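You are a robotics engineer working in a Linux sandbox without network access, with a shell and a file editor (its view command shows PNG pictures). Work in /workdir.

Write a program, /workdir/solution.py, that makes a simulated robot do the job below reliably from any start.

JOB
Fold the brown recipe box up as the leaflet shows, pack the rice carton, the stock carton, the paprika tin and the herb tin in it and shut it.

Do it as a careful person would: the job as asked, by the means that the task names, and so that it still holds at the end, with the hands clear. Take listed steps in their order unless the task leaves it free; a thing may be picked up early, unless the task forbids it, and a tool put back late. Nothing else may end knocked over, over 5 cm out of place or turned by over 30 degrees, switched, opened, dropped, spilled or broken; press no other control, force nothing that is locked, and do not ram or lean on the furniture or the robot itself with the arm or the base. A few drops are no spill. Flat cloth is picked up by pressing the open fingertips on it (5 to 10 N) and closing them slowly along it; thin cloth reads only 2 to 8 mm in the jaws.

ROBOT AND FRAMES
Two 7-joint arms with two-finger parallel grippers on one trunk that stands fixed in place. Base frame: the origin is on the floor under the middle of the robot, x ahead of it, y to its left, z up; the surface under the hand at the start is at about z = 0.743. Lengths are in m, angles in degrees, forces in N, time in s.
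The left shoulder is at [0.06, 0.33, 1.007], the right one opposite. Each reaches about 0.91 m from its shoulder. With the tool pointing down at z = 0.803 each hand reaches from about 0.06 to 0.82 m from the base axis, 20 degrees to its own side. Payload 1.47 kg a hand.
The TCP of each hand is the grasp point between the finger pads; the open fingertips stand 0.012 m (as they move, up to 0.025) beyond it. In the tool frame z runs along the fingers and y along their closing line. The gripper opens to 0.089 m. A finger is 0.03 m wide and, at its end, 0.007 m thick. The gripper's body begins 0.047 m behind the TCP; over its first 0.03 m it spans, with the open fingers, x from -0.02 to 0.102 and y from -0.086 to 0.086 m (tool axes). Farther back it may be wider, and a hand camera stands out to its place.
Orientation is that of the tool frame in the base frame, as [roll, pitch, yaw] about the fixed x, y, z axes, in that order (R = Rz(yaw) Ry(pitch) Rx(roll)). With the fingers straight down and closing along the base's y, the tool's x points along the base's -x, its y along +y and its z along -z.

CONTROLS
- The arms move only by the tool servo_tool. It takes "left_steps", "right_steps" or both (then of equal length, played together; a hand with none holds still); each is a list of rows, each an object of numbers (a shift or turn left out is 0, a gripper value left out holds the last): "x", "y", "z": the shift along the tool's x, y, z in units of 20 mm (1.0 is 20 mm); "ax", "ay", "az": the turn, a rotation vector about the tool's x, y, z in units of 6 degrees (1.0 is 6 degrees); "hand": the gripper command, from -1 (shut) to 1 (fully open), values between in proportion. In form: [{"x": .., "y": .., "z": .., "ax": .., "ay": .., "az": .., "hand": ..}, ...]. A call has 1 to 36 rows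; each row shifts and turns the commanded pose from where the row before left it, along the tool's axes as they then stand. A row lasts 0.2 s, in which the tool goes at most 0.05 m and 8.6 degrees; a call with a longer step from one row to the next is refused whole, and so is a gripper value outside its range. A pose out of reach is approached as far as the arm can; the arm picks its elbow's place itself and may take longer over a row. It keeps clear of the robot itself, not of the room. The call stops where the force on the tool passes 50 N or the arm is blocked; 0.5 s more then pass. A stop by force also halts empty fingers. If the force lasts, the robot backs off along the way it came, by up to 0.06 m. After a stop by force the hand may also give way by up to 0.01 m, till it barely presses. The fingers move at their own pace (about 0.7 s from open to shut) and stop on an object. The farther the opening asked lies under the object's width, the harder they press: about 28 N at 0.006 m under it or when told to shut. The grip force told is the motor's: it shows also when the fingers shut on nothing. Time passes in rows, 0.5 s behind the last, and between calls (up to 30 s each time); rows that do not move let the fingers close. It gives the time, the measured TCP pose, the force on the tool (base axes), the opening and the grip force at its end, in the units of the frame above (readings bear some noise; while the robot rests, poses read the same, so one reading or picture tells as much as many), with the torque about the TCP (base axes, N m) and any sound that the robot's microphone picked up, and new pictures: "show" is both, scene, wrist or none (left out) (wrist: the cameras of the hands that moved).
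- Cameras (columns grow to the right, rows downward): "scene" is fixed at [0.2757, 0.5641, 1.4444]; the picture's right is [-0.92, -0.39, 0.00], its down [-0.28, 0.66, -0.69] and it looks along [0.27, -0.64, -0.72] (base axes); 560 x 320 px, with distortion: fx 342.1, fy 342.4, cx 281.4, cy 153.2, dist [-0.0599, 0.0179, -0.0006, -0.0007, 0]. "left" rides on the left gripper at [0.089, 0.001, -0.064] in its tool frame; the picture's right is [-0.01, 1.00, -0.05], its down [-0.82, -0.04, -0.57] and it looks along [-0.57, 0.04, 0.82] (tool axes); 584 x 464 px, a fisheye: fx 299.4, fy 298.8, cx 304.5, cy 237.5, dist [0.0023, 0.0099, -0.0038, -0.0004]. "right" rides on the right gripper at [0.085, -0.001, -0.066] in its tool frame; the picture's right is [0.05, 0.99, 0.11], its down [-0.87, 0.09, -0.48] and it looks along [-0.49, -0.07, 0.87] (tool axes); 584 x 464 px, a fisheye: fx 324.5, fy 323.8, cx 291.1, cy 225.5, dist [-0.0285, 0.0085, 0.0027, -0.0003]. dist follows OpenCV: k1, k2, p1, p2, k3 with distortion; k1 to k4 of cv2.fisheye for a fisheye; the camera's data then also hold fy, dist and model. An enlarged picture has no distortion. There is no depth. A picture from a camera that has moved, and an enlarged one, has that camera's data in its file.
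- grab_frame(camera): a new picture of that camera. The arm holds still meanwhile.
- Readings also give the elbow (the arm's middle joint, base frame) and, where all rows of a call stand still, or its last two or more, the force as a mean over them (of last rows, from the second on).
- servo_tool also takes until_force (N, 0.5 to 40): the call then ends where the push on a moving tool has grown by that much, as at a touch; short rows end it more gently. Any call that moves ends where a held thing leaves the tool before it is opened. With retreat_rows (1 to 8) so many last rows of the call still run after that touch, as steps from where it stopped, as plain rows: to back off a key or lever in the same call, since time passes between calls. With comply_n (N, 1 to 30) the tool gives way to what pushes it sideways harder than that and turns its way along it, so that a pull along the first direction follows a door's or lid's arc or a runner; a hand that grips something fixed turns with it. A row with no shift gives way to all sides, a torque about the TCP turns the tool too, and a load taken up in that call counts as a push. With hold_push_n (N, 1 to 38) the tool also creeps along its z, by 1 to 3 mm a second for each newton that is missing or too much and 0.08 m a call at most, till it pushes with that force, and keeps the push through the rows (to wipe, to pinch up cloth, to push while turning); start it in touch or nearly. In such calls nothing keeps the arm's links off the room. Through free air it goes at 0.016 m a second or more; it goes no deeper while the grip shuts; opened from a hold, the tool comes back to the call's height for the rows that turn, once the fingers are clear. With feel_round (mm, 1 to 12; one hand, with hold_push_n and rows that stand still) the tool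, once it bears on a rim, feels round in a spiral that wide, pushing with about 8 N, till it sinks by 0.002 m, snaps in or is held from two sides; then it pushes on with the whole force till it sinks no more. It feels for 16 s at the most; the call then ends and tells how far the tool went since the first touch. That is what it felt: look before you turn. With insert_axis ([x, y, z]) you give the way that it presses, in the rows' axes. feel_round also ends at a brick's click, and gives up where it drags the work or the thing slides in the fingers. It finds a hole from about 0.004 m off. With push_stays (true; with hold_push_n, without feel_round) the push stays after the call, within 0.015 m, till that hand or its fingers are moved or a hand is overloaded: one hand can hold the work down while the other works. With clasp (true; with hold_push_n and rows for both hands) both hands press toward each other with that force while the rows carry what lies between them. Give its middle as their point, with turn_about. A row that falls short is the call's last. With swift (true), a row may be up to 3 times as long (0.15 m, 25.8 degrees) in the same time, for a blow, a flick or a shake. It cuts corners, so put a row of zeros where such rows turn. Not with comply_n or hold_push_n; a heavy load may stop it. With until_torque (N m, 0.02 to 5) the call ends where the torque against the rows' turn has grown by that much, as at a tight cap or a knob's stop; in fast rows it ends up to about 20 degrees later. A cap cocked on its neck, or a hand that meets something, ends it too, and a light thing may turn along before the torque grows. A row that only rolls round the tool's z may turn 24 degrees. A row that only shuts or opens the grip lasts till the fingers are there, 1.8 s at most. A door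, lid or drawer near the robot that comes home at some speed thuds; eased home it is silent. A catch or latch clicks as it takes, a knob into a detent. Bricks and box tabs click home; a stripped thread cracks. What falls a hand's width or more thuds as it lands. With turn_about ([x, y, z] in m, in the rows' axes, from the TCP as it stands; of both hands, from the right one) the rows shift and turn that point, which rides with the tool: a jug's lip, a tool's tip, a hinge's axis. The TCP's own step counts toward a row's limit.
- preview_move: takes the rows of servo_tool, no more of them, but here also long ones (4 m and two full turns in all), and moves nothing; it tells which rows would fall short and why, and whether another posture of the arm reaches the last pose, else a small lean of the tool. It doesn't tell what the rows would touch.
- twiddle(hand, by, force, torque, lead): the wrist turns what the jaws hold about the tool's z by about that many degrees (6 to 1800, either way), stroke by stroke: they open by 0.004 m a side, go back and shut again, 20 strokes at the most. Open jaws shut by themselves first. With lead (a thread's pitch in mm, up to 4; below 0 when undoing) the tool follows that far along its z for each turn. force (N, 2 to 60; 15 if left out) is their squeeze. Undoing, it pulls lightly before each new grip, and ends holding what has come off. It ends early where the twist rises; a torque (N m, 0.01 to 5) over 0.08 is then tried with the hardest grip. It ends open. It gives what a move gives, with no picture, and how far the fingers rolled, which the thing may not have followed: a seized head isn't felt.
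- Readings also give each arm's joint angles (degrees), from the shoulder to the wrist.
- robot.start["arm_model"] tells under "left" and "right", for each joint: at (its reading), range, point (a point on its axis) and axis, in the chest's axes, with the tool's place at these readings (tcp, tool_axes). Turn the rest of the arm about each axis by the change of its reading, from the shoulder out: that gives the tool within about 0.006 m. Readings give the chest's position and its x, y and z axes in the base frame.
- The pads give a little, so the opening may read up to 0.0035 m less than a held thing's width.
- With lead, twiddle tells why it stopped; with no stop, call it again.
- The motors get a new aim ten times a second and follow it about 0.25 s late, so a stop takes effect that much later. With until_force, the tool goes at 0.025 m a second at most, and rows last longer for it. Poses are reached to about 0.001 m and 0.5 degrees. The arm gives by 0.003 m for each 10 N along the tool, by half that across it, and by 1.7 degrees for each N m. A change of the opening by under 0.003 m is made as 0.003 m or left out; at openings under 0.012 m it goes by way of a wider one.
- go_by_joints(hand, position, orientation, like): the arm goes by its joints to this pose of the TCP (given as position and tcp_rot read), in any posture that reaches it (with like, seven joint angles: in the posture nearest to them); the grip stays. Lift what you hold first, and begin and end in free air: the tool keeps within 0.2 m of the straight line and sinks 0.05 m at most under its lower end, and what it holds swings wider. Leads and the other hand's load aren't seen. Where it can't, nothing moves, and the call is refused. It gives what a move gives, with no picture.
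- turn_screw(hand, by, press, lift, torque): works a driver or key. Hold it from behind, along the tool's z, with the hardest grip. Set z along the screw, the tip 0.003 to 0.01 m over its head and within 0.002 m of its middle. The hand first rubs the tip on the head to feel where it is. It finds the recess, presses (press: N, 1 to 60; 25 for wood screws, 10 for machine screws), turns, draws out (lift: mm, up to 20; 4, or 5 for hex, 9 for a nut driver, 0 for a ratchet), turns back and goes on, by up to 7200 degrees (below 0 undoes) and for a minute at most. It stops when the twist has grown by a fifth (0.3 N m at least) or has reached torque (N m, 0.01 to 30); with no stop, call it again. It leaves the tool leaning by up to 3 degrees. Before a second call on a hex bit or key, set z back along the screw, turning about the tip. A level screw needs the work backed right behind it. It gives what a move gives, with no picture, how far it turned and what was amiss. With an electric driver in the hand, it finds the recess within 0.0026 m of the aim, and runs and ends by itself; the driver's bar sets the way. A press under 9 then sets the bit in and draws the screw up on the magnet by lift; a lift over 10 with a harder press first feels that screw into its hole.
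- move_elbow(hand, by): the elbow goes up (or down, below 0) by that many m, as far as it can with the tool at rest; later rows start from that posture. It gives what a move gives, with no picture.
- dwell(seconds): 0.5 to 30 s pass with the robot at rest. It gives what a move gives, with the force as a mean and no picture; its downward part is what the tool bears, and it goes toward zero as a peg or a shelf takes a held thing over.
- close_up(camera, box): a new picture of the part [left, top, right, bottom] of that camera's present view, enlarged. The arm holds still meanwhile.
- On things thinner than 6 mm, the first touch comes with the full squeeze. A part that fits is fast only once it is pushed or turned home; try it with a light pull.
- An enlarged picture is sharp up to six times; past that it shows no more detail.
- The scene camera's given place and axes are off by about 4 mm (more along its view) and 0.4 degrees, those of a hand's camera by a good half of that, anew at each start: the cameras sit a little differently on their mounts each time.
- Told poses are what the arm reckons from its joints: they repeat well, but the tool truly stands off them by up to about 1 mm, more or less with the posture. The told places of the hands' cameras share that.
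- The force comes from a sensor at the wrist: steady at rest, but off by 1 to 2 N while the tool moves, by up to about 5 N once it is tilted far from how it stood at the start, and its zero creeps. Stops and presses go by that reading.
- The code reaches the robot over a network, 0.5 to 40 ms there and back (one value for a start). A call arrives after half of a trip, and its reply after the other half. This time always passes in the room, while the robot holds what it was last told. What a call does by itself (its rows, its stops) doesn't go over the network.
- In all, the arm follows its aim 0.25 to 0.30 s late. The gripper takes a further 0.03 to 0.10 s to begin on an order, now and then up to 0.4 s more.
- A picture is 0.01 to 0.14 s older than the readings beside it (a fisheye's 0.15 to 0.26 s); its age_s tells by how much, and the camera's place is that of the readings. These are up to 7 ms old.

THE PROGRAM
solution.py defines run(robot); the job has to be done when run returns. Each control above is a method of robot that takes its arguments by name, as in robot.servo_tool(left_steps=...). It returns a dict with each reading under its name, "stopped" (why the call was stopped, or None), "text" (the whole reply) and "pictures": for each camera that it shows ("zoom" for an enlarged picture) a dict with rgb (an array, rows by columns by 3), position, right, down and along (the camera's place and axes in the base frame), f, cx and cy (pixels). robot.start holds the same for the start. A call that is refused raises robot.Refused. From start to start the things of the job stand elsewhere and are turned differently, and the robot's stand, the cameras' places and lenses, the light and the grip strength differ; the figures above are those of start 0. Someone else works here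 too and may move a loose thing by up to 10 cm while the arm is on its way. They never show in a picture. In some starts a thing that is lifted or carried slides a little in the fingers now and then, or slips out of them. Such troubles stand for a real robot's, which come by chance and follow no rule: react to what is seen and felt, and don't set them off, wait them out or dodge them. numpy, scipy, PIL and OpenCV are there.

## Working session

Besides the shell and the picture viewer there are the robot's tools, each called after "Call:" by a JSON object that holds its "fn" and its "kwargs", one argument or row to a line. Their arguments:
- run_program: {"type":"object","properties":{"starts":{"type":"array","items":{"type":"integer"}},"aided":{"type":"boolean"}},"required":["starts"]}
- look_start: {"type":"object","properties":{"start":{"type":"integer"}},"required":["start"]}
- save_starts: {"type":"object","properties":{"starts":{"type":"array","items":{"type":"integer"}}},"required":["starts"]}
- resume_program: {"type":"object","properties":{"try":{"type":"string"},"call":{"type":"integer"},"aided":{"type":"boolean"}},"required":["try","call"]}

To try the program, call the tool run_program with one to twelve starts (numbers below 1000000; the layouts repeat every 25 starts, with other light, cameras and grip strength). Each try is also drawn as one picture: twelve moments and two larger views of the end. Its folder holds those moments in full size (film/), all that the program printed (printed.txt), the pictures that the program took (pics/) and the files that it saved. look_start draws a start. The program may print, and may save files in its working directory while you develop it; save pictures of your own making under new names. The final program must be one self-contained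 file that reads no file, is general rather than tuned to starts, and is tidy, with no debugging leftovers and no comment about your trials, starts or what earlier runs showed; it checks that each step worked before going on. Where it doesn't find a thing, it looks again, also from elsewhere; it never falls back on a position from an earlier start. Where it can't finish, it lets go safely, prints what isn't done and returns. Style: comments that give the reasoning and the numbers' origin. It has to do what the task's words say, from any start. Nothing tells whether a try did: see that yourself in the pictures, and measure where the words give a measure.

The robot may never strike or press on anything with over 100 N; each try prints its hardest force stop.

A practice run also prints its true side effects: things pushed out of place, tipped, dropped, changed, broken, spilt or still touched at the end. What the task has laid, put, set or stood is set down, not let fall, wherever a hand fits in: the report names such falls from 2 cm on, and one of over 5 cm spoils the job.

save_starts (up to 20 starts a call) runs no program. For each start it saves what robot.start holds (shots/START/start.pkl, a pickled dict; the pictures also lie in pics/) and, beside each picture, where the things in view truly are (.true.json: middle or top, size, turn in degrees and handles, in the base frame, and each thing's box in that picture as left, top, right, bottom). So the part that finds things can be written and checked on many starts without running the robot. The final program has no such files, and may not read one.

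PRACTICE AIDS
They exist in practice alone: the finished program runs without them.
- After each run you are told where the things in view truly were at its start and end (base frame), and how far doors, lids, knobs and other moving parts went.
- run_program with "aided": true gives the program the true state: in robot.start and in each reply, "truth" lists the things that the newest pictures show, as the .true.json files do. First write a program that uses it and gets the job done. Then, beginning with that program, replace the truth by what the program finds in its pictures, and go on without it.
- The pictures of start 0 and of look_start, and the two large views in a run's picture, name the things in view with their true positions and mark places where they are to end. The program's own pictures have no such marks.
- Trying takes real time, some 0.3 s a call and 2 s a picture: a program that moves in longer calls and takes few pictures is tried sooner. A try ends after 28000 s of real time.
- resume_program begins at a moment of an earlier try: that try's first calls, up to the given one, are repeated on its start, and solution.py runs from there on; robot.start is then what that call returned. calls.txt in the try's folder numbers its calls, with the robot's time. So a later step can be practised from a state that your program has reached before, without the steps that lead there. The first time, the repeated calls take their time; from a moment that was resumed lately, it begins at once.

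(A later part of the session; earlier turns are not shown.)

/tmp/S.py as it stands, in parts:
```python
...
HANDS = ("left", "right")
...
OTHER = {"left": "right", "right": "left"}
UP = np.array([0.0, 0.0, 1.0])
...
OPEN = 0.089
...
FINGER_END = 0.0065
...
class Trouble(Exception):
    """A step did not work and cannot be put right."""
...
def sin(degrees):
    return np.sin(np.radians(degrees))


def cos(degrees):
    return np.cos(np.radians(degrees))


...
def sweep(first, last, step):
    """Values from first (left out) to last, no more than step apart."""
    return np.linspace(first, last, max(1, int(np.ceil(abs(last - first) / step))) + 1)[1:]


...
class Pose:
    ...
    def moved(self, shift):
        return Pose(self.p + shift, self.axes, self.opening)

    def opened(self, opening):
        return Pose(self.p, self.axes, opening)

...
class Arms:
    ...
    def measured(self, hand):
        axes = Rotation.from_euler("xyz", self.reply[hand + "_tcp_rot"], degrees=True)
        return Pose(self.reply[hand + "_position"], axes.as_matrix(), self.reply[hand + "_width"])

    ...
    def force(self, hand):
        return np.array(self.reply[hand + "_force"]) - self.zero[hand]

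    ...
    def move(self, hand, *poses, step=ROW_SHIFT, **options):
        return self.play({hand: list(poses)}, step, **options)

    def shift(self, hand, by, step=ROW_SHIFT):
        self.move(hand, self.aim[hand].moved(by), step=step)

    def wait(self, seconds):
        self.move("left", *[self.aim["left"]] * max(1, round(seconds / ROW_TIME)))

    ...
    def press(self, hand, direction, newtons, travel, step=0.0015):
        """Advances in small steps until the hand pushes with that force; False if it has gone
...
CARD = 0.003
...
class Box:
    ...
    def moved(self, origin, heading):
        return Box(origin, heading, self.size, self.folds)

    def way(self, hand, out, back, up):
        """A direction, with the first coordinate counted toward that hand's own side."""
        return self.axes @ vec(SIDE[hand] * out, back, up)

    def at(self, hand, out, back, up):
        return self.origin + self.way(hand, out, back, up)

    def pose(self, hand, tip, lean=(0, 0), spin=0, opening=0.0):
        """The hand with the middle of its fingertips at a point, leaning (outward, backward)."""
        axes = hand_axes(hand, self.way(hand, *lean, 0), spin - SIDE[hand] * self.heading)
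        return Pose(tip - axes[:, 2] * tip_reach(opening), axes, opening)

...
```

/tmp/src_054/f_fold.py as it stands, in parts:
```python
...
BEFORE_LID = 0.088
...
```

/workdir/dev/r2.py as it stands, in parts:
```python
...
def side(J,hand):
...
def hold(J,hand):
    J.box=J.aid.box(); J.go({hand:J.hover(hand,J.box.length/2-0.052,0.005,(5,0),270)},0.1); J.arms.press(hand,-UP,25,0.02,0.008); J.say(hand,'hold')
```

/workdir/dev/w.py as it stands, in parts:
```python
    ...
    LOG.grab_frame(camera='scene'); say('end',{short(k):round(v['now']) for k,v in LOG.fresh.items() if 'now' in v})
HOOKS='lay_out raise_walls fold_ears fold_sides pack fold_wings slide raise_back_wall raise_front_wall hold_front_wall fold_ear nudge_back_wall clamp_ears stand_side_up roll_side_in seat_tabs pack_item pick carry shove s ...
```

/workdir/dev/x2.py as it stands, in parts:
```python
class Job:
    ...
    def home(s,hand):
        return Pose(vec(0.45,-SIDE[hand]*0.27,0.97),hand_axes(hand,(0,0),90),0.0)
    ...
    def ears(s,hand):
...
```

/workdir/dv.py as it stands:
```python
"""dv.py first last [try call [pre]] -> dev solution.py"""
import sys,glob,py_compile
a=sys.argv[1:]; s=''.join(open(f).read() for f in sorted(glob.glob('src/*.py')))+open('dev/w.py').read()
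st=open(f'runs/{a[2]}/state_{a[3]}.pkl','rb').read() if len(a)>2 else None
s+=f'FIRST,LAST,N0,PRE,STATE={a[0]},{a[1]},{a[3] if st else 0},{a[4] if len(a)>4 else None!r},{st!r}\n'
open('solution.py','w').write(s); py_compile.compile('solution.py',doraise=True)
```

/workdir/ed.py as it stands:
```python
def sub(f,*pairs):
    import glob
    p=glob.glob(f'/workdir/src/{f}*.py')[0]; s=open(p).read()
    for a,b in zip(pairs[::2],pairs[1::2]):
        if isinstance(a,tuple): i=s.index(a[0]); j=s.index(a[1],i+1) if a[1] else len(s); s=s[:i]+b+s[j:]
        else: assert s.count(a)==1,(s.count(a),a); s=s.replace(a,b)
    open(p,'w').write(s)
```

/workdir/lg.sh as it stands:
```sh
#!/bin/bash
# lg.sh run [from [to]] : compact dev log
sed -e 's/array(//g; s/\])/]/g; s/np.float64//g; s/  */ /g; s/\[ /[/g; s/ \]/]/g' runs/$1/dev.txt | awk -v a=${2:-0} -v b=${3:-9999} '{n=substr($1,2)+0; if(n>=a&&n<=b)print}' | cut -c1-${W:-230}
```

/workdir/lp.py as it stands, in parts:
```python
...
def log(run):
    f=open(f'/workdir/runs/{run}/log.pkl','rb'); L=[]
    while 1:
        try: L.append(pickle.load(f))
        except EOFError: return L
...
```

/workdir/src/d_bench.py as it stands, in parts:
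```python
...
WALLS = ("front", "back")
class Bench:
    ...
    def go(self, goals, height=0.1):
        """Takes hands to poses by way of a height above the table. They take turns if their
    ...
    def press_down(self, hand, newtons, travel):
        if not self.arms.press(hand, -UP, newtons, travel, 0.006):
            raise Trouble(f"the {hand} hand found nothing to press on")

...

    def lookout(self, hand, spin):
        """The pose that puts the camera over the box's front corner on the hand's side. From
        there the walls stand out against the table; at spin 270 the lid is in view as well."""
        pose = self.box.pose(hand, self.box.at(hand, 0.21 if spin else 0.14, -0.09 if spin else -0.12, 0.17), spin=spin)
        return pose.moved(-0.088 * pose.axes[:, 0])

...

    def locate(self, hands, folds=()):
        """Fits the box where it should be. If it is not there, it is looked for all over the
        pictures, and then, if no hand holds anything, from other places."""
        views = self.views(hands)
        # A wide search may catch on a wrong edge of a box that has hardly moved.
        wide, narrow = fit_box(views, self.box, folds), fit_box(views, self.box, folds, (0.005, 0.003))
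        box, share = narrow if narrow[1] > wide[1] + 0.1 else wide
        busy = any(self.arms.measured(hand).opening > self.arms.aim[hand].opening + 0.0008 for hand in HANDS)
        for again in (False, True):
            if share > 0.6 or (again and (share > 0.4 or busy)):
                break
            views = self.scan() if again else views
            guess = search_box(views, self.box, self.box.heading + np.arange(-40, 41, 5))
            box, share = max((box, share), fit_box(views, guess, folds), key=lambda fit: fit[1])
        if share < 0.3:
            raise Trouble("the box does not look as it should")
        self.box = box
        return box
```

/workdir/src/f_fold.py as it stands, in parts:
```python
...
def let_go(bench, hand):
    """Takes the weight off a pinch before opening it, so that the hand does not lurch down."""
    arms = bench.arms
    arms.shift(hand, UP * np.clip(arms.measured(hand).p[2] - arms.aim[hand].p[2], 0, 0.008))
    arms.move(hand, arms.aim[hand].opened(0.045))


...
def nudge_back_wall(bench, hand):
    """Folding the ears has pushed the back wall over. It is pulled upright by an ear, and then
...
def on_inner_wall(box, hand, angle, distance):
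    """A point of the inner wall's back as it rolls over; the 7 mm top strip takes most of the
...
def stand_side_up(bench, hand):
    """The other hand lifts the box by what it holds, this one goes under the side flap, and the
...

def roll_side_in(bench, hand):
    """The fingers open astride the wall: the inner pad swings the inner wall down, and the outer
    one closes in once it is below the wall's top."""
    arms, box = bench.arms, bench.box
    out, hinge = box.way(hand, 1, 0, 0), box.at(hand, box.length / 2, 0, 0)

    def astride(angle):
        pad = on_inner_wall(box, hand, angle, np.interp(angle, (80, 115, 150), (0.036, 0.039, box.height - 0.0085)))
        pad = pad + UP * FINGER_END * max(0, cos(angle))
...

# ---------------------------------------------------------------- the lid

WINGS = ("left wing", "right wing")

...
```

Call:
{"fn": "resume_program", "kwargs": {
  "try": "067_start233",
  "call": 229,
  "aided": true
}}

```text
start 233: the program ran to its end; ended at 467 s after 23 calls; force stops 0; side effects: gift box left roll is still touched; picture: runs/071_start233/film.png
truly, at the start (base frame, m): brown recipe box middle [0.587, -0.031, 0.745], turned -58.0 degrees; rice carton middle [0.538, -0.268, 0.757], turned 98.0 degrees; brown recipe box inside top [0.591, -0.029, 0.746], turned -58.0 degrees; stock carton middle [0.568, 0.329, 0.756], turned 96.0 degrees; paprika tin middle [0.77, -0.277, 0.759], turned -96.0 degrees; herb tin middle [0.721, 0.26, 0.759], turned -110.0 degrees; brown recipe box left inner wall middle [0.481, 0.138, 0.745], turned to 0.0 degrees (shut 90.0, open 0.0); brown recipe box left wall top middle [0.498, 0.111, 0.745], turned to 0.0 degrees (shut 90.0, open 0.0); brown recipe box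 left outer wall middle [0.515, 0.084, 0.745], turned to 0.0 degrees (shut 90.0, open 0.0); brown recipe box left front ear middle [0.436, 0.032, 0.745], turned to -0.0 degrees (shut 90.0, open 0.0); brown recipe box left back ear middle [0.596, 0.132, 0.745], turned to 0.0 degrees (shut 90.0, open 0.0); brown recipe box front wall middle [0.507, -0.082, 0.745], turned to 0.0 degrees (shut 90.0, open 0.0); brown recipe box right front ear middle [0.579, -0.195, 0.745], turned to -0.0 degrees (shut 90.0, open 0.0); brown recipe box left lid wing middle [0.686, 0.169, 0.745], turned to 0.0 degrees (shut 90.0, open 0.0); brown recipe box back wall middle [0.668, 0.02, 0.745], turned to -0.0 degrees (shut 90.0, open 0.0); brown recipe box right outer wall middle [0.66, -0.147, 0.745], turned to 0.0 degrees (shut 90.0, open 0.0)
truly, at the end (base frame, m): brown recipe box middle [0.51, 0.024, 0.745], turned -91.0 degrees; rice carton middle [0.568, -0.312, 0.757], turned 87.0 degrees; brown recipe box inside top [0.514, 0.024, 0.746], turned -91.0 degrees; stock carton middle [0.636, 0.301, 0.756], turned 42.0 degrees; paprika tin middle [0.77, -0.277, 0.759], turned -96.0 degrees; herb tin middle [0.721, 0.26, 0.759], turned -110.0 degrees; brown recipe box right front ear middle [0.47, -0.079, 0.773], turned to 89.6 degrees (shut 90.0, open 0.0); brown recipe box right outer wall middle [0.507, -0.083, 0.774], turned to 89.6 degrees (shut 90.0, open 0.0); brown recipe box right inner wall middle [0.507, -0.076, 0.775], turned to 99.9 degrees (shut 90.0, open 0.0); brown recipe box left wall top middle [0.513, 0.128, 0.802], turned to 90.0 degrees (shut 90.0, open 0.0); brown recipe box right wall top middle [0.507, -0.08, 0.803], turned to 79.3 degrees (shut 90.0, open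 0.0); brown recipe box left inner wall middle [0.513, 0.125, 0.774], turned to 89.2 degrees (shut 90.0, open 0.0); brown recipe box left outer wall middle [0.513, 0.132, 0.774], turned to 90.4 degrees (shut 90.0, open 0.0); brown recipe box right back ear middle [0.544, -0.081, 0.773], turned to 89.6 degrees (shut 90.0, open 0.0); brown recipe box left front ear middle [0.476, 0.13, 0.773], turned to 90.0 degrees (shut 90.0, open 0.0); brown recipe box left lid wing middle [0.581, 0.14, 0.869], turned to 0.0 degrees (shut 90.0, open 0.0)
truly, parts that move: brown recipe box left inner wall turns from 90 (shut) to 0 (open) degrees: 0 at the start, 0 to 89.3 on the way, 89.2 at the end; brown recipe box left wall top turns from 90 (shut) to 0 (open) degrees: 0 at the start, 0 to 90 on the way, 90 at the end; brown recipe box left outer wall turns from 90 (shut) to 0 (open) degrees: 0 at the start, 0 to 90.4 on the way, 90.4 at the end; brown recipe box left front ear turns from 90 (shut) to 0 (open) degrees: -0 at the start, -0 to 90 on the way, 90 at the end; brown recipe box left back ear turns from 90 (shut) to 0 (open) degrees: 0 at the start, 0 to 90 on the way, 90 at the end; brown recipe box front wall turns from 90 (shut) to 0 (open) degrees: 0 at the start, 0 to 0 on the way, 0 at the end; brown recipe box right front ear turns from 90 (shut) to 0 (open) degrees: -0 at the start, -0 to 90 on the way, 89.6 at the end; brown recipe box left lid wing turns from 90 (shut) to 0 (open) degrees: 0 at the start, 0 to 0 on the way, 0 at the end
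The box is folded, packed and shut.
```

```bash
cd /workdir && W=200 ./lg.sh 071_start233; python lp.py 067_start233 178 196 r; W=120 ./lg.sh 067_start233 160 200
```

```text
[231 0s] L -102 -12 59 F [0.2 -3.5 11.4] R 103 -21 13 F [0.2 0.8 7.1] ([-1.5, 0.7, 0.5], 0, 0) ri=110 ro=90 rt=70 
[234 459s] w9.2 g22 L -102 -12 59 F [0.2 -2.3 10.5] R 102 -21 12 F [8.9 -8.1 34.2] ([-1.5, 0.7, 0.5], 0, 0) ri=108 ro=90 rt=72 
[236 459s] w9.2 g22 L -102 -12 59 F [-0.3 -3.2 10.4] R 103 -20 10 F [9.6 -6.2 34.7] ([-1.5, 0.7, 0.5], 0, 0) ri=107 ro=90 rt=73 
[238 460s] w9.2 g23 L -102 -12 59 F [-0.8 -3.3 10.7] R 103 -19 8 F [10.1 -6.2 34.9] ([-1.5, 0.7, 0.5], 0, 0) ri=106 ro=90 rt=74 
[240 461s] w9.2 g22 L -102 -12 59 F [-0.7 -3.2 10.8] R 103 -19 6 F [9.7 -6.3 34.7] ([-1.5, 0.7, 0.5], 0, 0) ri=105 ro=90 rt=75 
[242 462s] w9.2 g22 L -102 -12 59 F [-0.6 -3.1 10.7] R 103 -19 4 F [8.7 -5.1 34.8] ([-2.5, 0.7, 0.5], 0, 0) ri=104 ro=90 rt=76 
[244 462s] w9.2 g22 L -102 -12 59 F [-0.6 -3.1 10.7] R 103 -19 3 F [8.6 -5.2 35.1] ([-2.5, 0.7, 0.5], 0, 0) ri=102 ro=90 rt=78 
[245 463s] # ['heard: click, click']
[246 463s] w9.2 g22 L -102 -12 59 F [-0.5 -3. 10.4] R 103 -18 2 F [9.5 -5.9 37.6] ([-2.5, 0.7, 0.5], 0, 0) ri=100 ro=90 rt=80 
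[249 466s] L -102 -12 59 F [-0.8 -3.9 11.4] R 102 -18 3 F [-0.2 0.8 0.9] ([-1.5, 0.7, 0.5], 0, 0) ri=100 ro=90 rt=79 
[251 467s] L -102 -12 59 F [-0.5 -3.9 11.4] R 102 -18 3 F [-0.3 0.7 0.9] ([-1.5, 0.7, 0.5], 0, 0) ri=100 ro=90 rt=79 
[252 467s] end {'right front ear': 90, 'right outer': 90, 'right inner': 100, 'left top': 90, 'right top': 79, 'left inner': 89, 'left outer': 90, 'right back ear': 90, 'left front ear': 90, 'left bac
[216.1 133.7  57.5] [507.7  21.2 744.5] -1.6
178 370s 3r |R 116.6 -95.9 170.5 w0.0 g17 F -0.0 0.8 0.5  
181 378s 36r |R 116.7 -95.8 170.5 w0.0 g18 F -0.3 0.5 0.7  
182 380s 8r |R 116.7 -95.8 170.5 w0.0 g18 F -0.1 0.6 0.8  
183 381s 1r |R 116.7 -95.8 170.5 w0.0 g18 F -0.1 0.5 0.8  
184 384s 8r |R 116.7 -96.2 170.7 w0.0 g18 F -0.2 0.5 0.8  
185 385s 3r |R 119.1 -94.5 171.0 w0.0 g18 F -0.3 0.3 0.7  
187 392s 32r |R 252.3 -45.3 32.4 w0.0 g18 F -0.7 0.5 0.5  
188 393s 1r |R 252.0 -43.3 33.9 w0.0 g18 F -0.8 0.6 0.5  
189 394s 6r |R 252.0 -42.9 33.8 w0.0 g18 F -0.9 0.5 0.5  
190 395s 2r |R 217.3 -42.2 13.4 w0.0 g18 F -0.1 0.4 0.3  
191 397s 1r |R 217.4 -42.4 13.3 w0.0 g18 F -0.0 0.3 0.4  stopped in row 1 (left hand): the force 
192 398s 1r |R 217.4 -42.4 13.4 w0.0 g18 F 0.2 0.5 0.4  
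193 399s 1r |R 217.4 -42.5 13.5 w0.0 g19 F 0.4 0.6 0.3  
194 405s 31r |R 67.3 -21.1 71.6 w0.0 g18 F 2.0 0.7 3.0  
195 407s 7r |R 93.7 -21.5 71.2 w56.4 g0 F -1.0 0.8 2.8  
196 409s 5r |R 93.3 -21.4 51.6 w59.6 g0 F -0.4 0.7 3.8  
[171 346s] fit 2 0.94 at [506.6 23.1] -3.6 err ([0.6, 0.1], 0.4, 0) front=73(+1) lbe=86(+1) lfe=88(-1) rbe=85(+2) rfe=89
[171 346s] fit 2 0.94 at [506.6 23.1] -3.6 err ([0.6, 0.1], 0.4, 0) front=73(+1) lbe=86(+1) lfe=88(-1) rbe=85(+2) rfe=89
[171 346s] > fold_sides
[171 346s] > nudge_back_wall left
[180 370s] fit 2 0.92 at [505. 23.3] -2.2 err ([1. , 0.3], -0.2, 0) front=73(+1) lbe=86(+1) lfe=88(-1) rbe=85(+2) rfe=89
[180 370s] fit 2 0.92 at [505. 23.3] -2.2 err ([1. , 0.3], -0.2, 0) front=73(+1) lbe=86(+1) lfe=88(-1) rbe=85(+2) rfe=89
[180 370s] > clamp_ears left
[186 385s] fit 1 0.80 at [507.7 21.2] -1.6 err ([-0.3, -0.8], 0.4, 0) back=90(-3) front=82(+2) lbe=90(-3) lfe=90(-3) rfe
[186 385s] fit 1 0.76 at [508. 21.3] -1.7 err ([-0. , -0.7], 0.3, 0) back=90(-3) front=82(+2) lbe=90(-3) lfe=90(-3) rfe=
[186 385s] > stand_side_up right
[194 405s] > roll_side_in right
[197 412s] # ['stopped in row 10 (right hand): the held thing left the tool; the commanded pose is now the measured one'
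```

```bash
cd /workdir; python - <<'E'
import lp,glob,numpy as np
for d in sorted(glob.glob('runs/067*')):
    r=d[5:]; out=set(); side=[]
    for n,k,kw,x in lp.log(r):
        if k!='servo_tool' or x['stopped']: continue
        for h in ('left','right'):
            c=(kw[h+'_steps'][-1]['hand']+1)/2*89; w=x[h+'_width']*1000; g=x[h+'_grasp_force']
            if c>20 and w-c>.5 and g>2: out.add((round((w-c)*2)/2,round(g/2)*2))
            if c==0 and 8.5<w<10: side.append(g)
    print(r,'wall grip %.0f'%np.median(side),sorted(out))
E
```

```text
067_start229 wall grip 20 [(1.0, 4), (3.0, 12), (3.0, 14), (3.0, 18), (4.5, 14), (4.5, 16), (4.5, 18), (5.0, 16), (5.5, 16), (5.5, 18)]
067_start232 wall grip 25 [(2.5, 8), (2.5, 10), (3.5, 12), (3.5, 14), (3.5, 18), (5.0, 16), (5.5, 18)]
067_start233 wall grip 22 [(3.0, 6), (5.0, 10), (5.0, 12), (5.5, 12)]
067_start240 wall grip 23 [(3.0, 12), (4.5, 14), (4.5, 18)]
067_start242 wall grip 11 [(2.5, 10), (2.5, 12), (3.0, 14), (5.0, 18), (6.0, 20), (6.0, 22)]
067_start243 wall grip 19 [(3.5, 6), (3.5, 8), (4.0, 18), (5.5, 14), (6.0, 14), (6.0, 16)]
067_start244 wall grip 22 [(3.0, 18), (4.0, 14), (4.0, 16), (4.0, 18)]
067_start245 wall grip 21 [(0.5, 2), (3.5, 8), (4.0, 18), (4.5, 10), (4.5, 18), (6.5, 16)]
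067_start246 wall grip 18 [(4.0, 14), (4.0, 16), (4.5, 16), (4.5, 18), (5.0, 18), (6.0, 24)]
067_start247 wall grip 17 [(3.0, 10), (3.0, 18), (5.0, 16), (5.0, 18), (5.0, 20)]
067_start249 wall grip 20 [(2.5, 6), (3.5, 8), (3.5, 10), (4.0, 18), (5.0, 14), (5.0, 18)]
067_start252 wall grip 18 [(2.5, 8), (4.0, 6), (5.0, 20), (5.5, 14), (7.0, 20)]
```

```bash
cd /workdir && mkdir -p bak && cp -r src bak/src_071 && python - <<'E'
from ed import sub
sub('f_',('def roll_side_in','''

# ---------------------------------------------------------------- the lid'''),'''def take_side_up(bench, hand):
    """A side that has sprung open again arches over its ears. The open hand sets it upright,
    leaning outward so that the inner finger stays above the arch."""
    box = bench.box

    def outer_pad(out, up, opening):
        tip = box.at(hand, box.length / 2 + out - cos(25) * opening / 2, box.width / 2 - BEFORE_LID,
                     up + sin(25) * opening / 2)
        return box.pose(hand, tip, (25, 0), 0, opening)

    leaning, high = box.folds[hand + " outer"], box.height - 0.02
    bench.go({hand: outer_pad(box.height * cos(leaning) + 0.012, box.height * sin(leaning) - 0.018, OPEN)}, 0.13)
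    bench.arms.move(hand, outer_pad(CARD / 2, high, OPEN), outer_pad(CARD / 2, high, 0.05), step=0.004)


def roll_side_in(bench, hand, first):
    """The fingers open astride the wall: the inner pad swings the inner wall down from a first
    angle, and the outer one closes in once it is below the wall's top. False if it jams."""
    arms, box = bench.arms, bench.box
    out, hinge = box.way(hand, 1, 0, 0), box.at(hand, box.length / 2, 0, 0)

    def astride(angle):
        pad = on_inner_wall(box, hand, angle, np.interp(angle, (80, 115, 150), (0.036, 0.039, box.height - 0.0085)))
        pad = pad + UP * FINGER_END * max(0, cos(angle))
        opening = (hinge - pad) @ out + CARD / 2 + np.interp(angle, (105, 125), (0.013, 0.0))
        return box.pose(hand, pad + out * opening / 2, opening=opening)

    arms.move(hand, astride(first), step=0.004)
    for angles in np.array_split(sweep(first, 160, 6), 3):
        arms.move(hand, *[astride(angle) for angle in angles])
        if np.linalg.norm(arms.force(hand)) > 15:
            return False
    # The tabs scrape along the floor over the last 20 degrees; a lift of 6 mm eases them.
    arms.move(hand, *[astride(angle).moved(UP * 0.0003 * (angle - 160)) for angle in sweep(160, 180, 4)])
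    arms.move(hand, arms.aim[hand].opened(0.0))
    for _ in range(15):
        # Outer wall, ears and inner wall make three layers of card.
        if arms.measured(hand).opening < 3.5 * CARD:
            break
        arms.shift(hand, UP * np.clip(arms.force(hand)[2] / 2500, -0.002, 0.002))
        arms.wait(0.6)
    return 2.5 * CARD < arms.measured(hand).opening < 3.9 * CARD


def seat_tabs(bench, hand):
    """The inner wall's two tabs have barely caught in their slots. The pinch slides down the wall
    to the floor, which drags them in. Then the hand presses on the wall's top, harder and harder.
    True if they have clicked home."""
    arms, box = bench.arms, bench.box
    for _ in range(18):
        if arms.measured(hand).tip[2] < bench.level + CARD or np.linalg.norm(arms.force(hand)) > 41:
            break
        arms.shift(hand, -UP * 0.002)
    arms.press(hand, -UP, 2, 0.001, 0.008)
    # The pinch tells where the 10 mm thick wall is; the press goes on its inner half.
    wall = (arms.measured(hand).p - box.origin) @ box.way(hand, 1, 0, 0)
    top = box.at(hand, wall - 0.0025, box.width / 2 - BEFORE_LID + 0.008, box.height + CARD)
    let_go(bench, hand)
    bench.go({hand: box.pose(hand, top + UP * 0.009)}, 0.09)
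    for newtons in (20, 28, 36):
        arms.press(hand, -UP, newtons, 0.024, 0.006)
        # Two clicks may sound as one; a wall that still stands on a tab is 3 mm too high.
        if arms.heard.count("click") + (arms.measured(hand).tip[2] < top[2] + 0.001) >= 2:
            arms.move(hand, box.pose(hand, top + UP * 0.009), step=0.006)
            return True
    return False


def hold_side_wall(bench, hand):
    box = bench.box
    pinch = box.pose(hand, box.at(hand, box.length / 2 - 0.0035, box.width / 2 - BEFORE_LID, 0.014))
    bench.go({hand: pinch.opened(0.05)})
    bench.arms.move(hand, pinch.opened(0.02), pinch)
    bench.arms.wait(0.4)
    bench.press_down(hand, 8, 0.012)


def fold_side(bench, hand, hold):
    """Stands a side up, rolls it in and seats it, while the other hand holds the box."""
    arms, other = bench.arms, OTHER[hand]
    creases = [f"{hand} {panel}" for panel in ("outer", "top", "inner", "front ear", "back ear")]
    arms.heard, sprung = "", ()
    for _ in range(5):
        unheld = {wall: bench.box.folds[wall] for wall in WALLS}
        hold(bench, other)
        # A front wall that has slipped out of the hold stands under 80 degrees.
        upright = bench.look([hand], ("front", *sprung)).folds["front"] > 80
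        if upright and sprung:
            take_side_up(bench, hand)
        if upright and (sprung or stand_side_up(bench, hand)):
            if roll_side_in(bench, hand, 125 if sprung else 80) and seat_tabs(bench, hand):
                let_go(bench, other)
                bench.box.folds.update(dict.fromkeys(creases, 90))
                bench.look(folds=WALLS)
                return
            eased = arms.measured(hand).moved(UP * 0.002)
            arms.move(hand, eased.opened(arms.aim[hand].opening), eased.opened(OPEN), step=0.006)
            arms.shift(hand, UP * (bench.level + 0.12 - eased.tip[2]), step=0.006)
            # Let go, the three creases of the side spring back to these angles.
            bench.box.folds.update(zip(creases, (52, 37, 62)))
            sprung = creases[0], creases[2]
        let_go(bench, other)
        bench.box.folds.update(unheld)
        bench.look(folds=WALLS + sprung)
    raise Trouble(f"the {hand} side wall does not lock")


def fold_sides(bench):
    """For the right wall the box is held by its left ears, for the left wall by the right wall."""
    for _ in range(3):
        if bench.box.folds["back"] < bench.box.folds["front"] - 2:
            nudge_back_wall(bench, "left")
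            bench.look(folds=WALLS)
    fold_side(bench, "right", clamp_ears)
    fold_side(bench, "left", hold_side_wall)
''')
sub('d_',('    def lookout','    def locate'),'''    def lookout(self, hand):
        """The pose that puts the camera beside the box's front corner on the hand's side. From
        there the walls stand out against the table, and the lid is in view as well."""
        return self.box.pose(hand, self.box.at(hand, 0.122, -0.09, 0.17), spin=270)

    def look(self, hands=HANDS, folds=()):
        """Finds the box anew, with free hands."""
        self.go({hand: self.lookout(hand) for hand in hands}, 0.11)
        return self.locate(hands, folds)

''')
E
grep -n "spin=\|lookout" src/*.py | grep -i look; sed -i "s/roll_side_in seat_tabs/roll_side_in take_side_up hold_side_wall fold_side seat_tabs/" dev/w.py; python dv.py 4 4 067_start233 171
```

```text
src/d_bench.py:111:    def lookout(self, hand):
src/d_bench.py:118:        self.go({hand: self.lookout(hand) for hand in hands}, 0.11)
```

Call:
{"fn": "resume_program", "kwargs": {
  "try": "067_start233",
  "call": 171,
  "aided": true
}}

```text
start 233: the program ran to its end; ended at 554 s after 131 calls; force stops 0; side effects: none; picture: runs/072_start233/film.png
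truly, at the start (base frame, m): brown recipe box middle [0.587, -0.031, 0.745], turned -58.0 degrees; rice carton middle [0.538, -0.268, 0.757], turned 98.0 degrees; brown recipe box inside top [0.591, -0.029, 0.746], turned -58.0 degrees; stock carton middle [0.568, 0.329, 0.756], turned 96.0 degrees; paprika tin middle [0.77, -0.277, 0.759], turned -96.0 degrees; herb tin middle [0.721, 0.26, 0.759], turned -110.0 degrees; brown recipe box left inner wall middle [0.481, 0.138, 0.745], turned to 0.0 degrees (shut 90.0, open 0.0); brown recipe box left wall top middle [0.498, 0.111, 0.745], turned to 0.0 degrees (shut 90.0, open 0.0); brown recipe box left outer wall middle [0.515, 0.084, 0.745], turned to 0.0 degrees (shut 90.0, open 0.0); brown recipe box left front ear middle [0.436, 0.032, 0.745], turned to -0.0 degrees (shut 90.0, open 0.0); brown recipe box left back ear middle [0.596, 0.132, 0.745], turned to 0.0 degrees (shut 90.0, open 0.0); brown recipe box front wall middle [0.507, -0.082, 0.745], turned to 0.0 degrees (shut 90.0, open 0.0); brown recipe box right front ear middle [0.579, -0.195, 0.745], turned to -0.0 degrees (shut 90.0, open 0.0); brown recipe box left lid wing middle [0.686, 0.169, 0.745], turned to 0.0 degrees (shut 90.0, open 0.0); brown recipe box back wall middle [0.668, 0.02, 0.745], turned to -0.0 degrees (shut 90.0, open 0.0); brown recipe box right outer wall middle [0.66, -0.147, 0.745], turned to 0.0 degrees (shut 90.0, open 0.0)
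truly, at the end (base frame, m): brown recipe box middle [0.508, 0.026, 0.745], turned -92.0 degrees; rice carton middle [0.568, -0.312, 0.757], turned 87.0 degrees; brown recipe box inside top [0.512, 0.026, 0.746], turned -92.0 degrees; stock carton middle [0.636, 0.301, 0.756], turned 42.0 degrees; paprika tin middle [0.77, -0.277, 0.759], turned -96.0 degrees; herb tin middle [0.721, 0.26, 0.759], turned -110.0 degrees; brown recipe box left wall top middle [0.512, 0.13, 0.802], turned to 91.7 degrees (shut 90.0, open 0.0); brown recipe box right wall top middle [0.503, -0.079, 0.802], turned to 89.7 degrees (shut 90.0, open 0.0); brown recipe box left lid wing middle [0.578, 0.14, 0.869], turned to 0.0 degrees (shut 90.0, open 0.0); brown recipe box right lid wing middle [0.569, -0.094, 0.869], turned to -1.7 degrees (shut 90.0, open 0.0); brown recipe box left outer wall middle [0.512, 0.133, 0.774], turned to 89.5 degrees (shut 90.0, open 0.0); brown recipe box left inner wall middle [0.512, 0.126, 0.774], turned to 87.6 degrees (shut 90.0, open 0.0); brown recipe box right outer wall middle [0.503, -0.082, 0.774], turned to 89.5 degrees (shut 90.0, open 0.0); brown recipe box right inner wall middle [0.504, -0.075, 0.774], turned to 89.6 degrees (shut 90.0, open 0.0); brown recipe box tuck flap middle [0.572, 0.023, 0.958], turned to -0.1 degrees (shut 90.0, open 0.0); brown recipe box front wall middle [0.441, 0.029, 0.773], turned to 89.2 degrees (shut 90.0, open 0.0)
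truly, parts that move: brown recipe box left inner wall turns from 90 (shut) to 0 (open) degrees: 0 at the start, 0 to 108.6 on the way, 87.6 at the end; brown recipe box left wall top turns from 90 (shut) to 0 (open) degrees: 0 at the start, 0 to 98.4 on the way, 91.7 at the end; brown recipe box left outer wall turns from 90 (shut) to 0 (open) degrees: 0 at the start, 0 to 90.4 on the way, 89.5 at the end; brown recipe box left front ear turns from 90 (shut) to 0 (open) degrees: -0 at the start, -0 to 163 on the way, 89.6 at the end; brown recipe box left back ear turns from 90 (shut) to 0 (open) degrees: 0 at the start, -0.2 to 148.3 on the way, 89.6 at the end; brown recipe box front wall turns from 90 (shut) to 0 (open) degrees: 0 at the start, -4.2 to 123.4 on the way, 89.2 at the end; brown recipe box right front ear turns from 90 (shut) to 0 (open) degrees: -0 at the start, -0 to 164.6 on the way, 89.6 at the end; brown recipe box left lid wing turns from 90 (shut) to 0 (open) degrees: 0 at the start, 0 to 0 on the way, 0 at the end
The box is folded, packed and shut.
```

```bash
cd /workdir && W=170 ./lg.sh 072_start233 | uniq -w 22; python lp.py 072_start233 194 275 | cut -c1-130
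```

```text
[171 0s] > fold_sides
[171 0s] > nudge_back_wall left
[181 370s] fit 2 0.87 at [504.5 23.1] -2.0 err ([0.5, 0.1], -0.0, 0) front=73(+1) lbe=86(+1) lfe=88(-1) rbe=85(+2) rfe=89(-2) rlw=-2
[181 370s] fit 2 0.88 at [504.5 23.1] -2.0 err ([0.5, 0.1], -0.0, 0) front=73(+1) lbe=86(+1) lfe=88(-1) rbe=85(+2) rfe=89(-2) rlw=-2
[181 370s] > fold_side right
[181 370s] > clamp_ears left
[187 385s] fit 1 0.67 at [505.4 22.1] -1.7 err ([-1.6, 0.1], 0.3, 0) back=91(-4) front=86(-3) lbe=90(-2) lfe=90(-2) rlw=-2
[187 385s] > stand_side_up right
[195 405s] > roll_side_in right 80
[199 413s] # ['stopped in row 4 (right hand): the held thing left the tool; the commanded pose is now the measured one']
[206 420s] > seat_tabs right
[211 424s] # ['heard: click, click']
[241 463s] fit 2 0.92 at [508.2 24.1] -2.5 err ([1.2, 0.1], 0.5, 0) front=87(-1) lfe=88(-1) rbe=90(+0) rfe=90(+0) ri=89(+1) rlw=-2 ro=90(+0) rt=90(-0)
[241 463s] > fold_side left
[241 463s] > hold_side_wall right
[250 480s] fit 1 0.94 at [509.5 25.1] -2.4 err ([1.5, -0.9], 0.6, 0) back=91(+0) front=87(-1) lfe=88(-1) rbe=90(+0) ri=90(+0) rlw=-2 ro=90(+0) rt=91(-1)
[250 480s] > stand_side_up left
[256 498s] > roll_side_in left 80
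[264 510s] > seat_tabs left
[272 516s] # ['heard: click, click']
[301 553s] fit 2 0.93 at [508.8 25.8] -2.3 err ([0.8, -0.2], -0.3, 0) lfe=90(+0) li=88(+2) lo=90(+0) lt=92(-2) ri=90(+0) rlw=-2 ro=90(+0) rt=90(+0)
[301 553s] fit 2 0.94 at [508.8 25.8] -2.4 err ([0.8, -0.2], -0.4, 0) lfe=90(+0) li=88(+2) lo=90(+0) lt=92(-2) ri=90(+0) rlw=-2 ro=90(+0) rt=90(+0)
[302 553s] end {'left top': 92, 'right top': 90, 'left lid wing': 0, 'right lid wing': -2, 'left front ear': 90, 'left outer': 90, 'left inner': 88, 'right outer': 90, 'r
[216.1 133.7  57.5] [509.5  25.1 744.5] -2.4
194 399s 1r |L -101.3 -1.6 4.0 w3.2 g21 F -2.2 -4.0 10.3 |R 221.4 -44.6 13.7 w0.0 g18 F 0.4 0.7 0.6  
195 405s 31r |L -100.8 -1.3 4.2 w2.8 g21 F -1.0 -2.0 9.0 |R 70.7 -23.2 70.9 w0.0 g17 F 1.3 0.4 2.4  
196 407s 7r |L -100.8 -1.3 4.2 w2.8 g21 F -1.1 -1.3 8.8 |R 97.3 -23.4 71.4 w55.9 g1 F -0.7 1.6 2.5  
197 409s 5r |L -100.8 -1.3 4.2 w2.8 g21 F -0.9 -1.3 8.6 |R 95.6 -23.3 48.8 w56.8 g0 F 0.2 0.9 3.6  
198 411s 5r |L -100.8 -1.3 4.1 w2.8 g21 F -1.1 -0.9 8.8 |R 93.1 -23.0 29.0 w40.0 g1 F 0.9 1.3 5.3  
199 413s 4r |L -100.7 -1.6 4.1 w2.8 g22 F 0.0 -0.7 0.8 |R 99.2 -23.1 14.9 w27.6 g1 F -0.0 0.9 1.8  stopped in row 4 (right hand): 
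200 414s 1r |L -100.6 -1.5 4.2 w2.8 g21 F -1.1 -4.7 11.5 |R 99.2 -23.5 14.7 w27.6 g2 F -1.4 2.1 2.1  
201 415s 5r |L -98.5 -1.0 4.0 w2.8 g21 F 2.2 -2.3 9.6 |R 105.6 -24.0 16.1 w19.1 g19 F -4.7 1.7 1.7  
202 416s 1r |L -98.2 -0.9 3.9 w3.2 g21 F 2.3 -2.5 10.4 |R 106.6 -24.6 16.2 w17.7 g17 F -4.6 1.9 1.0  
203 417s 1r |L -98.2 -0.9 3.9 w3.2 g21 F 2.3 -2.9 10.5 |R 106.8 -24.6 16.2 w17.3 g16 F -4.2 1.7 0.9  
204 418s 3r |L -98.2 -0.9 3.9 w3.2 g20 F 2.8 -1.9 9.5 |R 107.3 -24.5 16.0 w16.3 g15 F -3.3 2.1 1.0  
205 419s 1r |L -99.1 -0.7 3.9 w3.2 g21 F 1.6 -1.8 9.1 |R 109.6 -23.1 15.5 w9.7 g11 F 2.0 1.1 0.9  
206 420s 3r |L -99.4 -0.6 4.0 w2.8 g21 F 1.1 -1.5 9.2 |R 109.1 -23.0 15.8 w9.7 g12 F 2.0 1.1 0.8  
207 421s 1r |L -99.5 -0.6 3.9 w3.2 g21 F 0.6 -2.4 11.0 |R 109.1 -23.1 15.2 w9.7 g12 F 2.9 1.1 3.9  
208 422s 1r |L -99.5 -0.6 3.9 w3.2 g21 F 1.0 -0.9 8.4 |R 109.1 -23.0 15.2 w9.7 g12 F 4.3 -0.3 7.7  
209 423s 1r |L -99.5 -0.6 3.9 w3.2 g21 F 0.5 -2.4 10.7 |R 109.1 -23.0 15.2 w9.7 g12 F 5.6 -1.2 11.5  
210 423s 1r |L -99.6 -0.6 4.0 w3.2 g21 F 1.0 -0.7 8.4 |R 108.9 -22.9 14.6 w9.7 g12 F 6.9 -2.4 14.9  
211 424s 1r |L -99.8 -0.6 3.9 w3.2 g21 F 0.5 -1.4 10.4 |R 108.6 -22.7 14.2 w9.7 g11 F 8.0 -3.3 18.1 click, click 
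212 425s 1r |L -99.9 -0.6 4.0 w2.8 g21 F 0.5 -1.2 8.4 |R 108.6 -22.5 12.9 w9.7 g24 F 8.3 -2.8 20.6  
213 426s 1r |L -100.2 -0.5 4.0 w2.8 g20 F 0.2 -1.2 10.2 |R 108.5 -22.5 12.8 w9.7 g24 F 9.4 -3.4 24.3  
214 427s 1r |L -100.2 -0.5 4.0 w2.8 g21 F 0.5 -0.8 8.0 |R 108.5 -22.4 12.8 w9.7 g24 F 11.4 -5.1 29.5  
215 428s 1r |L -100.2 -0.5 4.0 w2.8 g20 F 0.1 -0.9 10.1 |R 108.4 -22.3 12.8 w9.7 g24 F 12.9 -6.3 33.6  
216 428s 1r |L -100.4 -0.5 4.0 w2.8 g21 F -0.2 -1.3 10.0 |R 108.2 -22.1 12.4 w9.7 g24 F 14.0 -7.5 36.9  
217 429s 1r |L -100.5 -0.4 4.0 w2.8 g21 F 0.0 -0.4 8.3 |R 108.0 -21.5 10.8 w9.7 g24 F 14.2 -7.2 37.3  
218 430s 1r |L -100.6 -0.4 4.0 w2.8 g21 F -0.4 -1.6 10.3 |R 108.1 -21.0 9.1 w9.7 g24 F 12.9 -5.3 37.2  
219 431s 1r |L -100.6 -0.4 4.0 w2.8 g22 F 0.2 -0.2 7.7 |R 108.4 -20.8 7.0 w9.2 g24 F 12.8 -5.5 37.4  
220 431s 1r |L -100.6 -0.5 4.0 w2.8 g21 F -0.5 -1.7 10.5 |R 108.1 -20.3 5.3 w9.2 g23 F 12.5 -5.7 36.8  
221 432s 1r |L -100.6 -0.4 4.0 w2.8 g21 F -0.3 -0.9 8.6 |R 108.1 -20.0 2.9 w9.2 g24 F 13.6 -5.6 37.3  
222 433s 1r |L -100.6 -0.4 4.0 w2.8 g21 F -0.1 -1.6 8.7 |R 108.2 -20.0 2.9 w9.2 g24 F 5.9 1.1 18.5  
223 434s 1r |L -100.7 -0.4 3.8 w3.2 g21 F -0.6 -2.1 10.1 |R 108.1 -21.4 3.0 w9.2 g24 F 0.6 3.6 2.9  
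224 434s 1r |L -100.7 -0.5 3.8 w3.2 g21 F -0.6 -2.0 10.1 |R 108.2 -22.0 3.6 w9.7 g24 F -0.6 3.8 0.6  
225 436s 1r |L -100.7 -0.5 3.8 w3.2 g21 F -0.7 -2.0 11.0 |R 107.9 -23.6 4.3 w45.3 g0 F -0.6 0.7 0.7  
226 437s 5r |L -100.7 -0.4 3.8 w3.2 g21 F -0.1 -1.3 9.0 |R 105.0 -16.7 69.2 w0.0 g20 F -0.3 0.8 0.8  
227 438s 0r |L -100.7 -0.4 3.8 w3.2 g21 F -0.7 -1.8 10.9 |R 105.3 -15.6 69.4 w0.0 g19 F -1.0 0.5 0.5  
228 439s 1r |L -100.7 -0.4 3.8 w3.2 g21 F -0.4 -1.9 9.2 |R 105.7 -15.8 63.2 w0.0 g20 F -0.6 0.5 1.0  
229 440s 1r |L -100.7 -0.4 3.8 w3.2 g21 F -0.8 -2.3 10.7 |R 105.1 -15.7 59.6 w0.0 g18 F -0.1 -0.3 5.9  
230 440s 1r |L -100.7 -0.4 3.8 w3.2 g21 F -0.4 -0.9 10.1 |R 104.7 -15.7 58.8 w0.0 g18 F 3.7 -4.6 16.8  
231 441s 1r |L -100.7 -0.4 3.8 w3.2 g21 F -0.6 -1.3 9.4 |R 104.6 -15.6 58.4 w0.0 g18 F 4.6 -6.2 19.9  
232 443s 4r |L -100.7 -0.3 3.8 w3.2 g22 F -0.2 -1.8 9.1 |R 105.2 -15.7 69.2 w0.0 g20 F -0.3 0.5 0.6  
233 443s 1r |L -101.8 -2.5 3.8 w3.2 g21 F 0.4 -0.4 0.2 |R 105.2 -15.5 68.9 w0.0 g19 F -0.3 0.5 0.6  
234 444s 1r |L -101.6 -2.7 4.7 w44.9 g0 F 0.4 -0.4 0.0 |R 105.2 -15.6 68.9 w0.0 g20 F -0.3 0.6 0.6  
235 452s 36r |L -117.0 -87.4 164.3 w0.0 g19 F 0.2 -0.1 -0.1 |R 105.2 -15.6 68.9 w0.0 g19 F -0.3 0.7 0.5  
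236 454s 4r |L -118.4 -94.9 169.5 w0.0 g19 F 0.4 0.1 -0.1 |R 105.2 -15.6 68.9 w0.0 g20 F -0.4 0.6 0.6  
237 461s 36r |L -118.4 -94.9 169.6 w0.0 g19 F 0.3 -0.2 0.3 |R 125.9 -89.9 169.1 w0.0 g19 F -0.3 0.8 0.7  
238 462s 2r |L -118.4 -94.8 169.5 w0.0 g20 F 0.4 -0.2 0.3 |R 126.1 -92.4 170.9 w0.0 g19 F -0.2 0.7 0.9  
239 463s 0r |L -118.4 -94.9 169.6 w0.0 g20 F 0.4 -0.2 0.3 |R 126.2 -92.5 170.8 w0.0 g20 F -0.2 0.8 0.6  
242 471s 36r |L -118.4 -94.9 169.6 w0.0 g19 F 0.1 -0.4 0.1 |R 105.5 -24.1 104.2 w49.9 g0 F -0.1 0.4 0.8  
243 474s 9r |L -118.4 -94.9 169.6 w0.0 g19 F 0.1 -0.4 0.2 |R 105.0 -22.4 17.6 w49.9 g0 F -0.4 0.4 0.7  
244 475s 0r |L -118.4 -94.8 169.6 w0.0 g19 F 0.1 -0.4 0.1 |R 105.1 -22.3 18.1 w49.9 g0 F -0.3 0.6 0.8  
245 476s 1r |L -118.4 -94.9 169.6 w0.0 g19 F 0.2 -0.2 0.2 |R 105.1 -22.3 16.0 w49.9 g0 F -0.2 0.9 0.7  
246 477s 2r |L -118.4 -94.8 169.5 w0.0 g19 F 0.3 -0.2 0.1 |R 105.1 -22.2 13.7 w9.7 g24 F -0.3 0.9 0.7  
247 478s 2r |L -118.4 -94.8 169.6 w0.0 g19 F 0.1 -0.2 0.1 |R 105.1 -22.2 13.7 w9.7 g24 F -0.2 0.9 0.7  
248 479s 1r |L -118.4 -94.9 169.6 w0.0 g19 F 0.1 -0.1 0.1 |R 104.5 -21.8 13.7 w9.7 g24 F 1.1 -1.0 8.3  
249 480s 3r |L -122.1 -90.5 169.9 w0.0 g19 F 0.3 -0.1 0.0 |R 104.1 -21.6 13.7 w9.7 g24 F 0.6 0.3 9.3  
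251 487s 32r |L -253.1 -42.5 32.8 w0.0 g19 F 1.6 -1.6 0.4 |R 104.1 -21.3 13.2 w9.7 g24 F -0.1 -0.1 5.6  
252 489s 5r |L -253.1 -42.5 32.8 w0.0 g19 F 1.6 -1.5 0.5 |R 105.4 -21.4 34.5 w9.7 g24 F -0.3 0.6 0.3  
253 490s 2r |L -218.8 -42.0 12.8 w0.0 g19 F 1.3 -1.6 0.6 |R 105.1 -21.1 34.0 w9.7 g24 F -0.3 0.6 0.1  
254 491s 1r |L -218.1 -42.4 12.3 w0.0 g18 F 0.8 -1.6 0.7 |R 103.8 -20.7 13.5 w9.2 g24 F 0.1 0.7 0.9  
255 492s 1r |L -218.3 -42.5 12.5 w0.0 g18 F 0.9 -1.6 0.6 |R 103.7 -20.5 12.9 w9.7 g24 F 2.4 -1.8 9.8  
256 498s 31r |L -66.9 -20.7 71.2 w0.0 g20 F -1.2 -0.1 2.1 |R 104.1 -19.9 12.7 w9.7 g24 F 1.8 0.7 8.1  
257 500s 7r |L -94.4 -20.6 70.6 w56.4 g0 F 0.9 0.5 2.2 |R 104.0 -19.6 12.8 w9.7 g24 F 1.9 -0.1 8.7  
258 502s 5r |L -92.6 -20.7 47.6 w55.9 g0 F 0.5 0.0 2.0 |R 103.8 -19.6 12.7 w9.7 g24 F 1.6 -0.2 8.9  
259 504s 5r |L -90.6 -20.0 28.4 w40.7 g1 F -0.8 0.3 4.3 |R 103.7 -19.6 12.7 w9.7 g24 F 1.4 0.1 8.4  
260 505s 4r |L -96.2 -20.5 14.5 w27.6 g2 F 0.6 0.8 2.8 |R 103.7 -19.7 12.6 w9.7 g24 F 0.1 0.4 5.6  
261 507s 5r |L -102.8 -21.4 15.5 w20.0 g19 F 3.7 -0.1 0.4 |R 101.1 -20.3 12.4 w9.7 g24 F -2.2 0.2 7.0  
262 508s 1r |L -102.9 -21.1 15.5 w19.6 g18 F 3.4 -0.1 0.6 |R 101.1 -20.3 12.4 w9.7 g24 F -3.0 1.3 5.6  
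263 508s 1r |L -103.1 -21.1 15.4 w19.1 g18 F 3.3 -0.2 0.6 |R 101.1 -20.3 12.4 w9.7 g24 F -3.0 1.2 5.6  
264 510s 3r |L -105.8 -20.9 15.6 w9.2 g22 F -2.4 0.6 -0.2 |R 103.1 -19.9 12.4 w9.7 g24 F -0.2 0.8 6.9  
265 511s 1r |L -105.3 -20.5 14.7 w9.2 g22 F -1.3 -0.9 2.4 |R 103.7 -19.7 12.4 w9.7 g24 F 1.3 -0.6 9.0  
266 512s 1r |L -105.3 -20.5 14.7 w9.2 g22 F -2.2 -2.7 7.0 |R 103.7 -19.8 12.6 w9.7 g24 F 1.1 0.6 8.4  
267 512s 1r |L -105.2 -20.2 14.6 w9.2 g22 F -3.2 -2.7 9.6 |R 103.8 -19.8 12.5 w9.2 g24 F 0.2 0.9 4.9  
268 513s 1r |L -105.0 -19.9 14.5 w9.2 g22 F -3.7 -6.7 16.1 |R 104.0 -19.7 12.5 w9.2 g24 F 1.8 -0.1 8.6  
269 514s 1r |L -104.9 -19.9 14.5 w9.2 g22 F -4.9 -6.9 18.6 |R 104.0 -19.7 12.4 w9.2 g24 F -0.1 1.6 4.5  
270 515s 1r |L -104.9 -19.8 14.4 w9.7 g22 F -5.9 -9.2 23.6 |R 104.1 -19.6 12.3 w9.2 g24 F 1.6 0.8 8.2  
271 515s 1r |L -104.8 -19.6 14.0 w9.7 g22 F -6.5 -10.5 26.7 |R 104.1 -19.7 12.3 w9.7 g24 F 0.2 1.6 4.7  
272 516s 1r |L -104.8 -19.6 13.6 w9.7 g22 F -5.6 -10.3 28.4 |R 104.2 -19.7 12.2 w9.2 g24 F 1.2 2.4 8.3 click, click 
273 517s 1r |L -104.7 -19.3 13.1 w9.7 g23 F -6.3 -12.1 31.8 |R 104.2 -19.7 12.2 w9.7 g24 F 0.1 2.4 4.7  
274 518s 1r |L -104.7 -18.8 11.7 w9.7 g23 F -6.4 -11.8 32.4 |R 104.2 -19.8 12.1 w9.7 g24 F 1.2 2.9 8.0  
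275 518s 1r |L -104.6 -18.2 10.2 w9.7 g23 F -7.3 -10.4 33.1 |R 104.2 -19.8 12.1 w9.7 g24 F 0.2 2.3 4.7  
```

```bash
cd /workdir && python lp.py 072_start233 182 197 l | cut -c1-100;  python lp.py 072_start233 205 225 | cut -c1-130 | sed -n '1,2p;$p'
```

```text
[216.1 133.7  57.5] [505.4  22.1 744.5] -1.7
182 378s 36r |L -105.6 -1.8 102.6 w36.1 g0 F 0.5 -0.2 0.5  
183 380s 8r |L -105.8 -0.0 20.9 w36.1 g0 F 0.1 -0.2 0.0  
184 382s 1r |L -105.8 -0.1 20.4 w3.2 g21 F 0.4 -0.3 -0.1  
185 384s 8r |L -104.7 2.0 4.0 w3.2 g21 F -0.2 -3.8 12.2  
186 385s 3r |L -104.6 2.0 3.9 w3.2 g21 F 0.1 -3.3 11.6  
188 392s 32r |L -104.6 2.1 3.8 w3.2 g21 F 0.3 -2.5 11.0  
189 393s 1r |L -104.7 2.1 3.8 w3.2 g21 F 0.0 -3.4 12.1  
190 395s 6r |L -105.3 2.7 24.8 w3.2 g21 F 0.1 -0.2 -0.6  
191 396s 2r |L -105.1 3.0 25.1 w3.2 g21 F -0.1 -0.0 -0.4  
192 397s 1r |L -105.4 2.6 5.3 w2.8 g21 F -0.5 -0.2 0.1  
193 398s 1r |L -104.6 3.1 4.0 w3.2 g21 F -1.3 -1.8 6.9  
194 399s 1r |L -104.5 3.6 4.0 w3.2 g21 F -2.3 -4.0 10.3  
195 405s 31r |L -104.0 4.0 4.2 w2.8 g21 F -1.0 -2.0 9.0  
196 407s 7r |L -104.0 4.0 4.2 w2.8 g21 F -1.2 -1.3 8.8  
197 409s 5r |L -104.0 4.0 4.2 w2.8 g21 F -1.0 -1.3 8.6  
[216.1 133.7  57.5] [505.4  22.1 744.5] -1.7
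205 419s 1r |L -102.2 4.5 3.9 w3.2 g21 F 1.6 -1.9 9.1 |R 106.2 -20.4 15.5 w9.7 g11 F 2.0 1.1 0.9  
225 436s 1r |L -103.9 4.7 3.8 w3.2 g21 F -0.7 -2.0 11.0 |R 104.5 -20.9 4.3 w45.3 g0 F -0.6 0.7 0.7  
```

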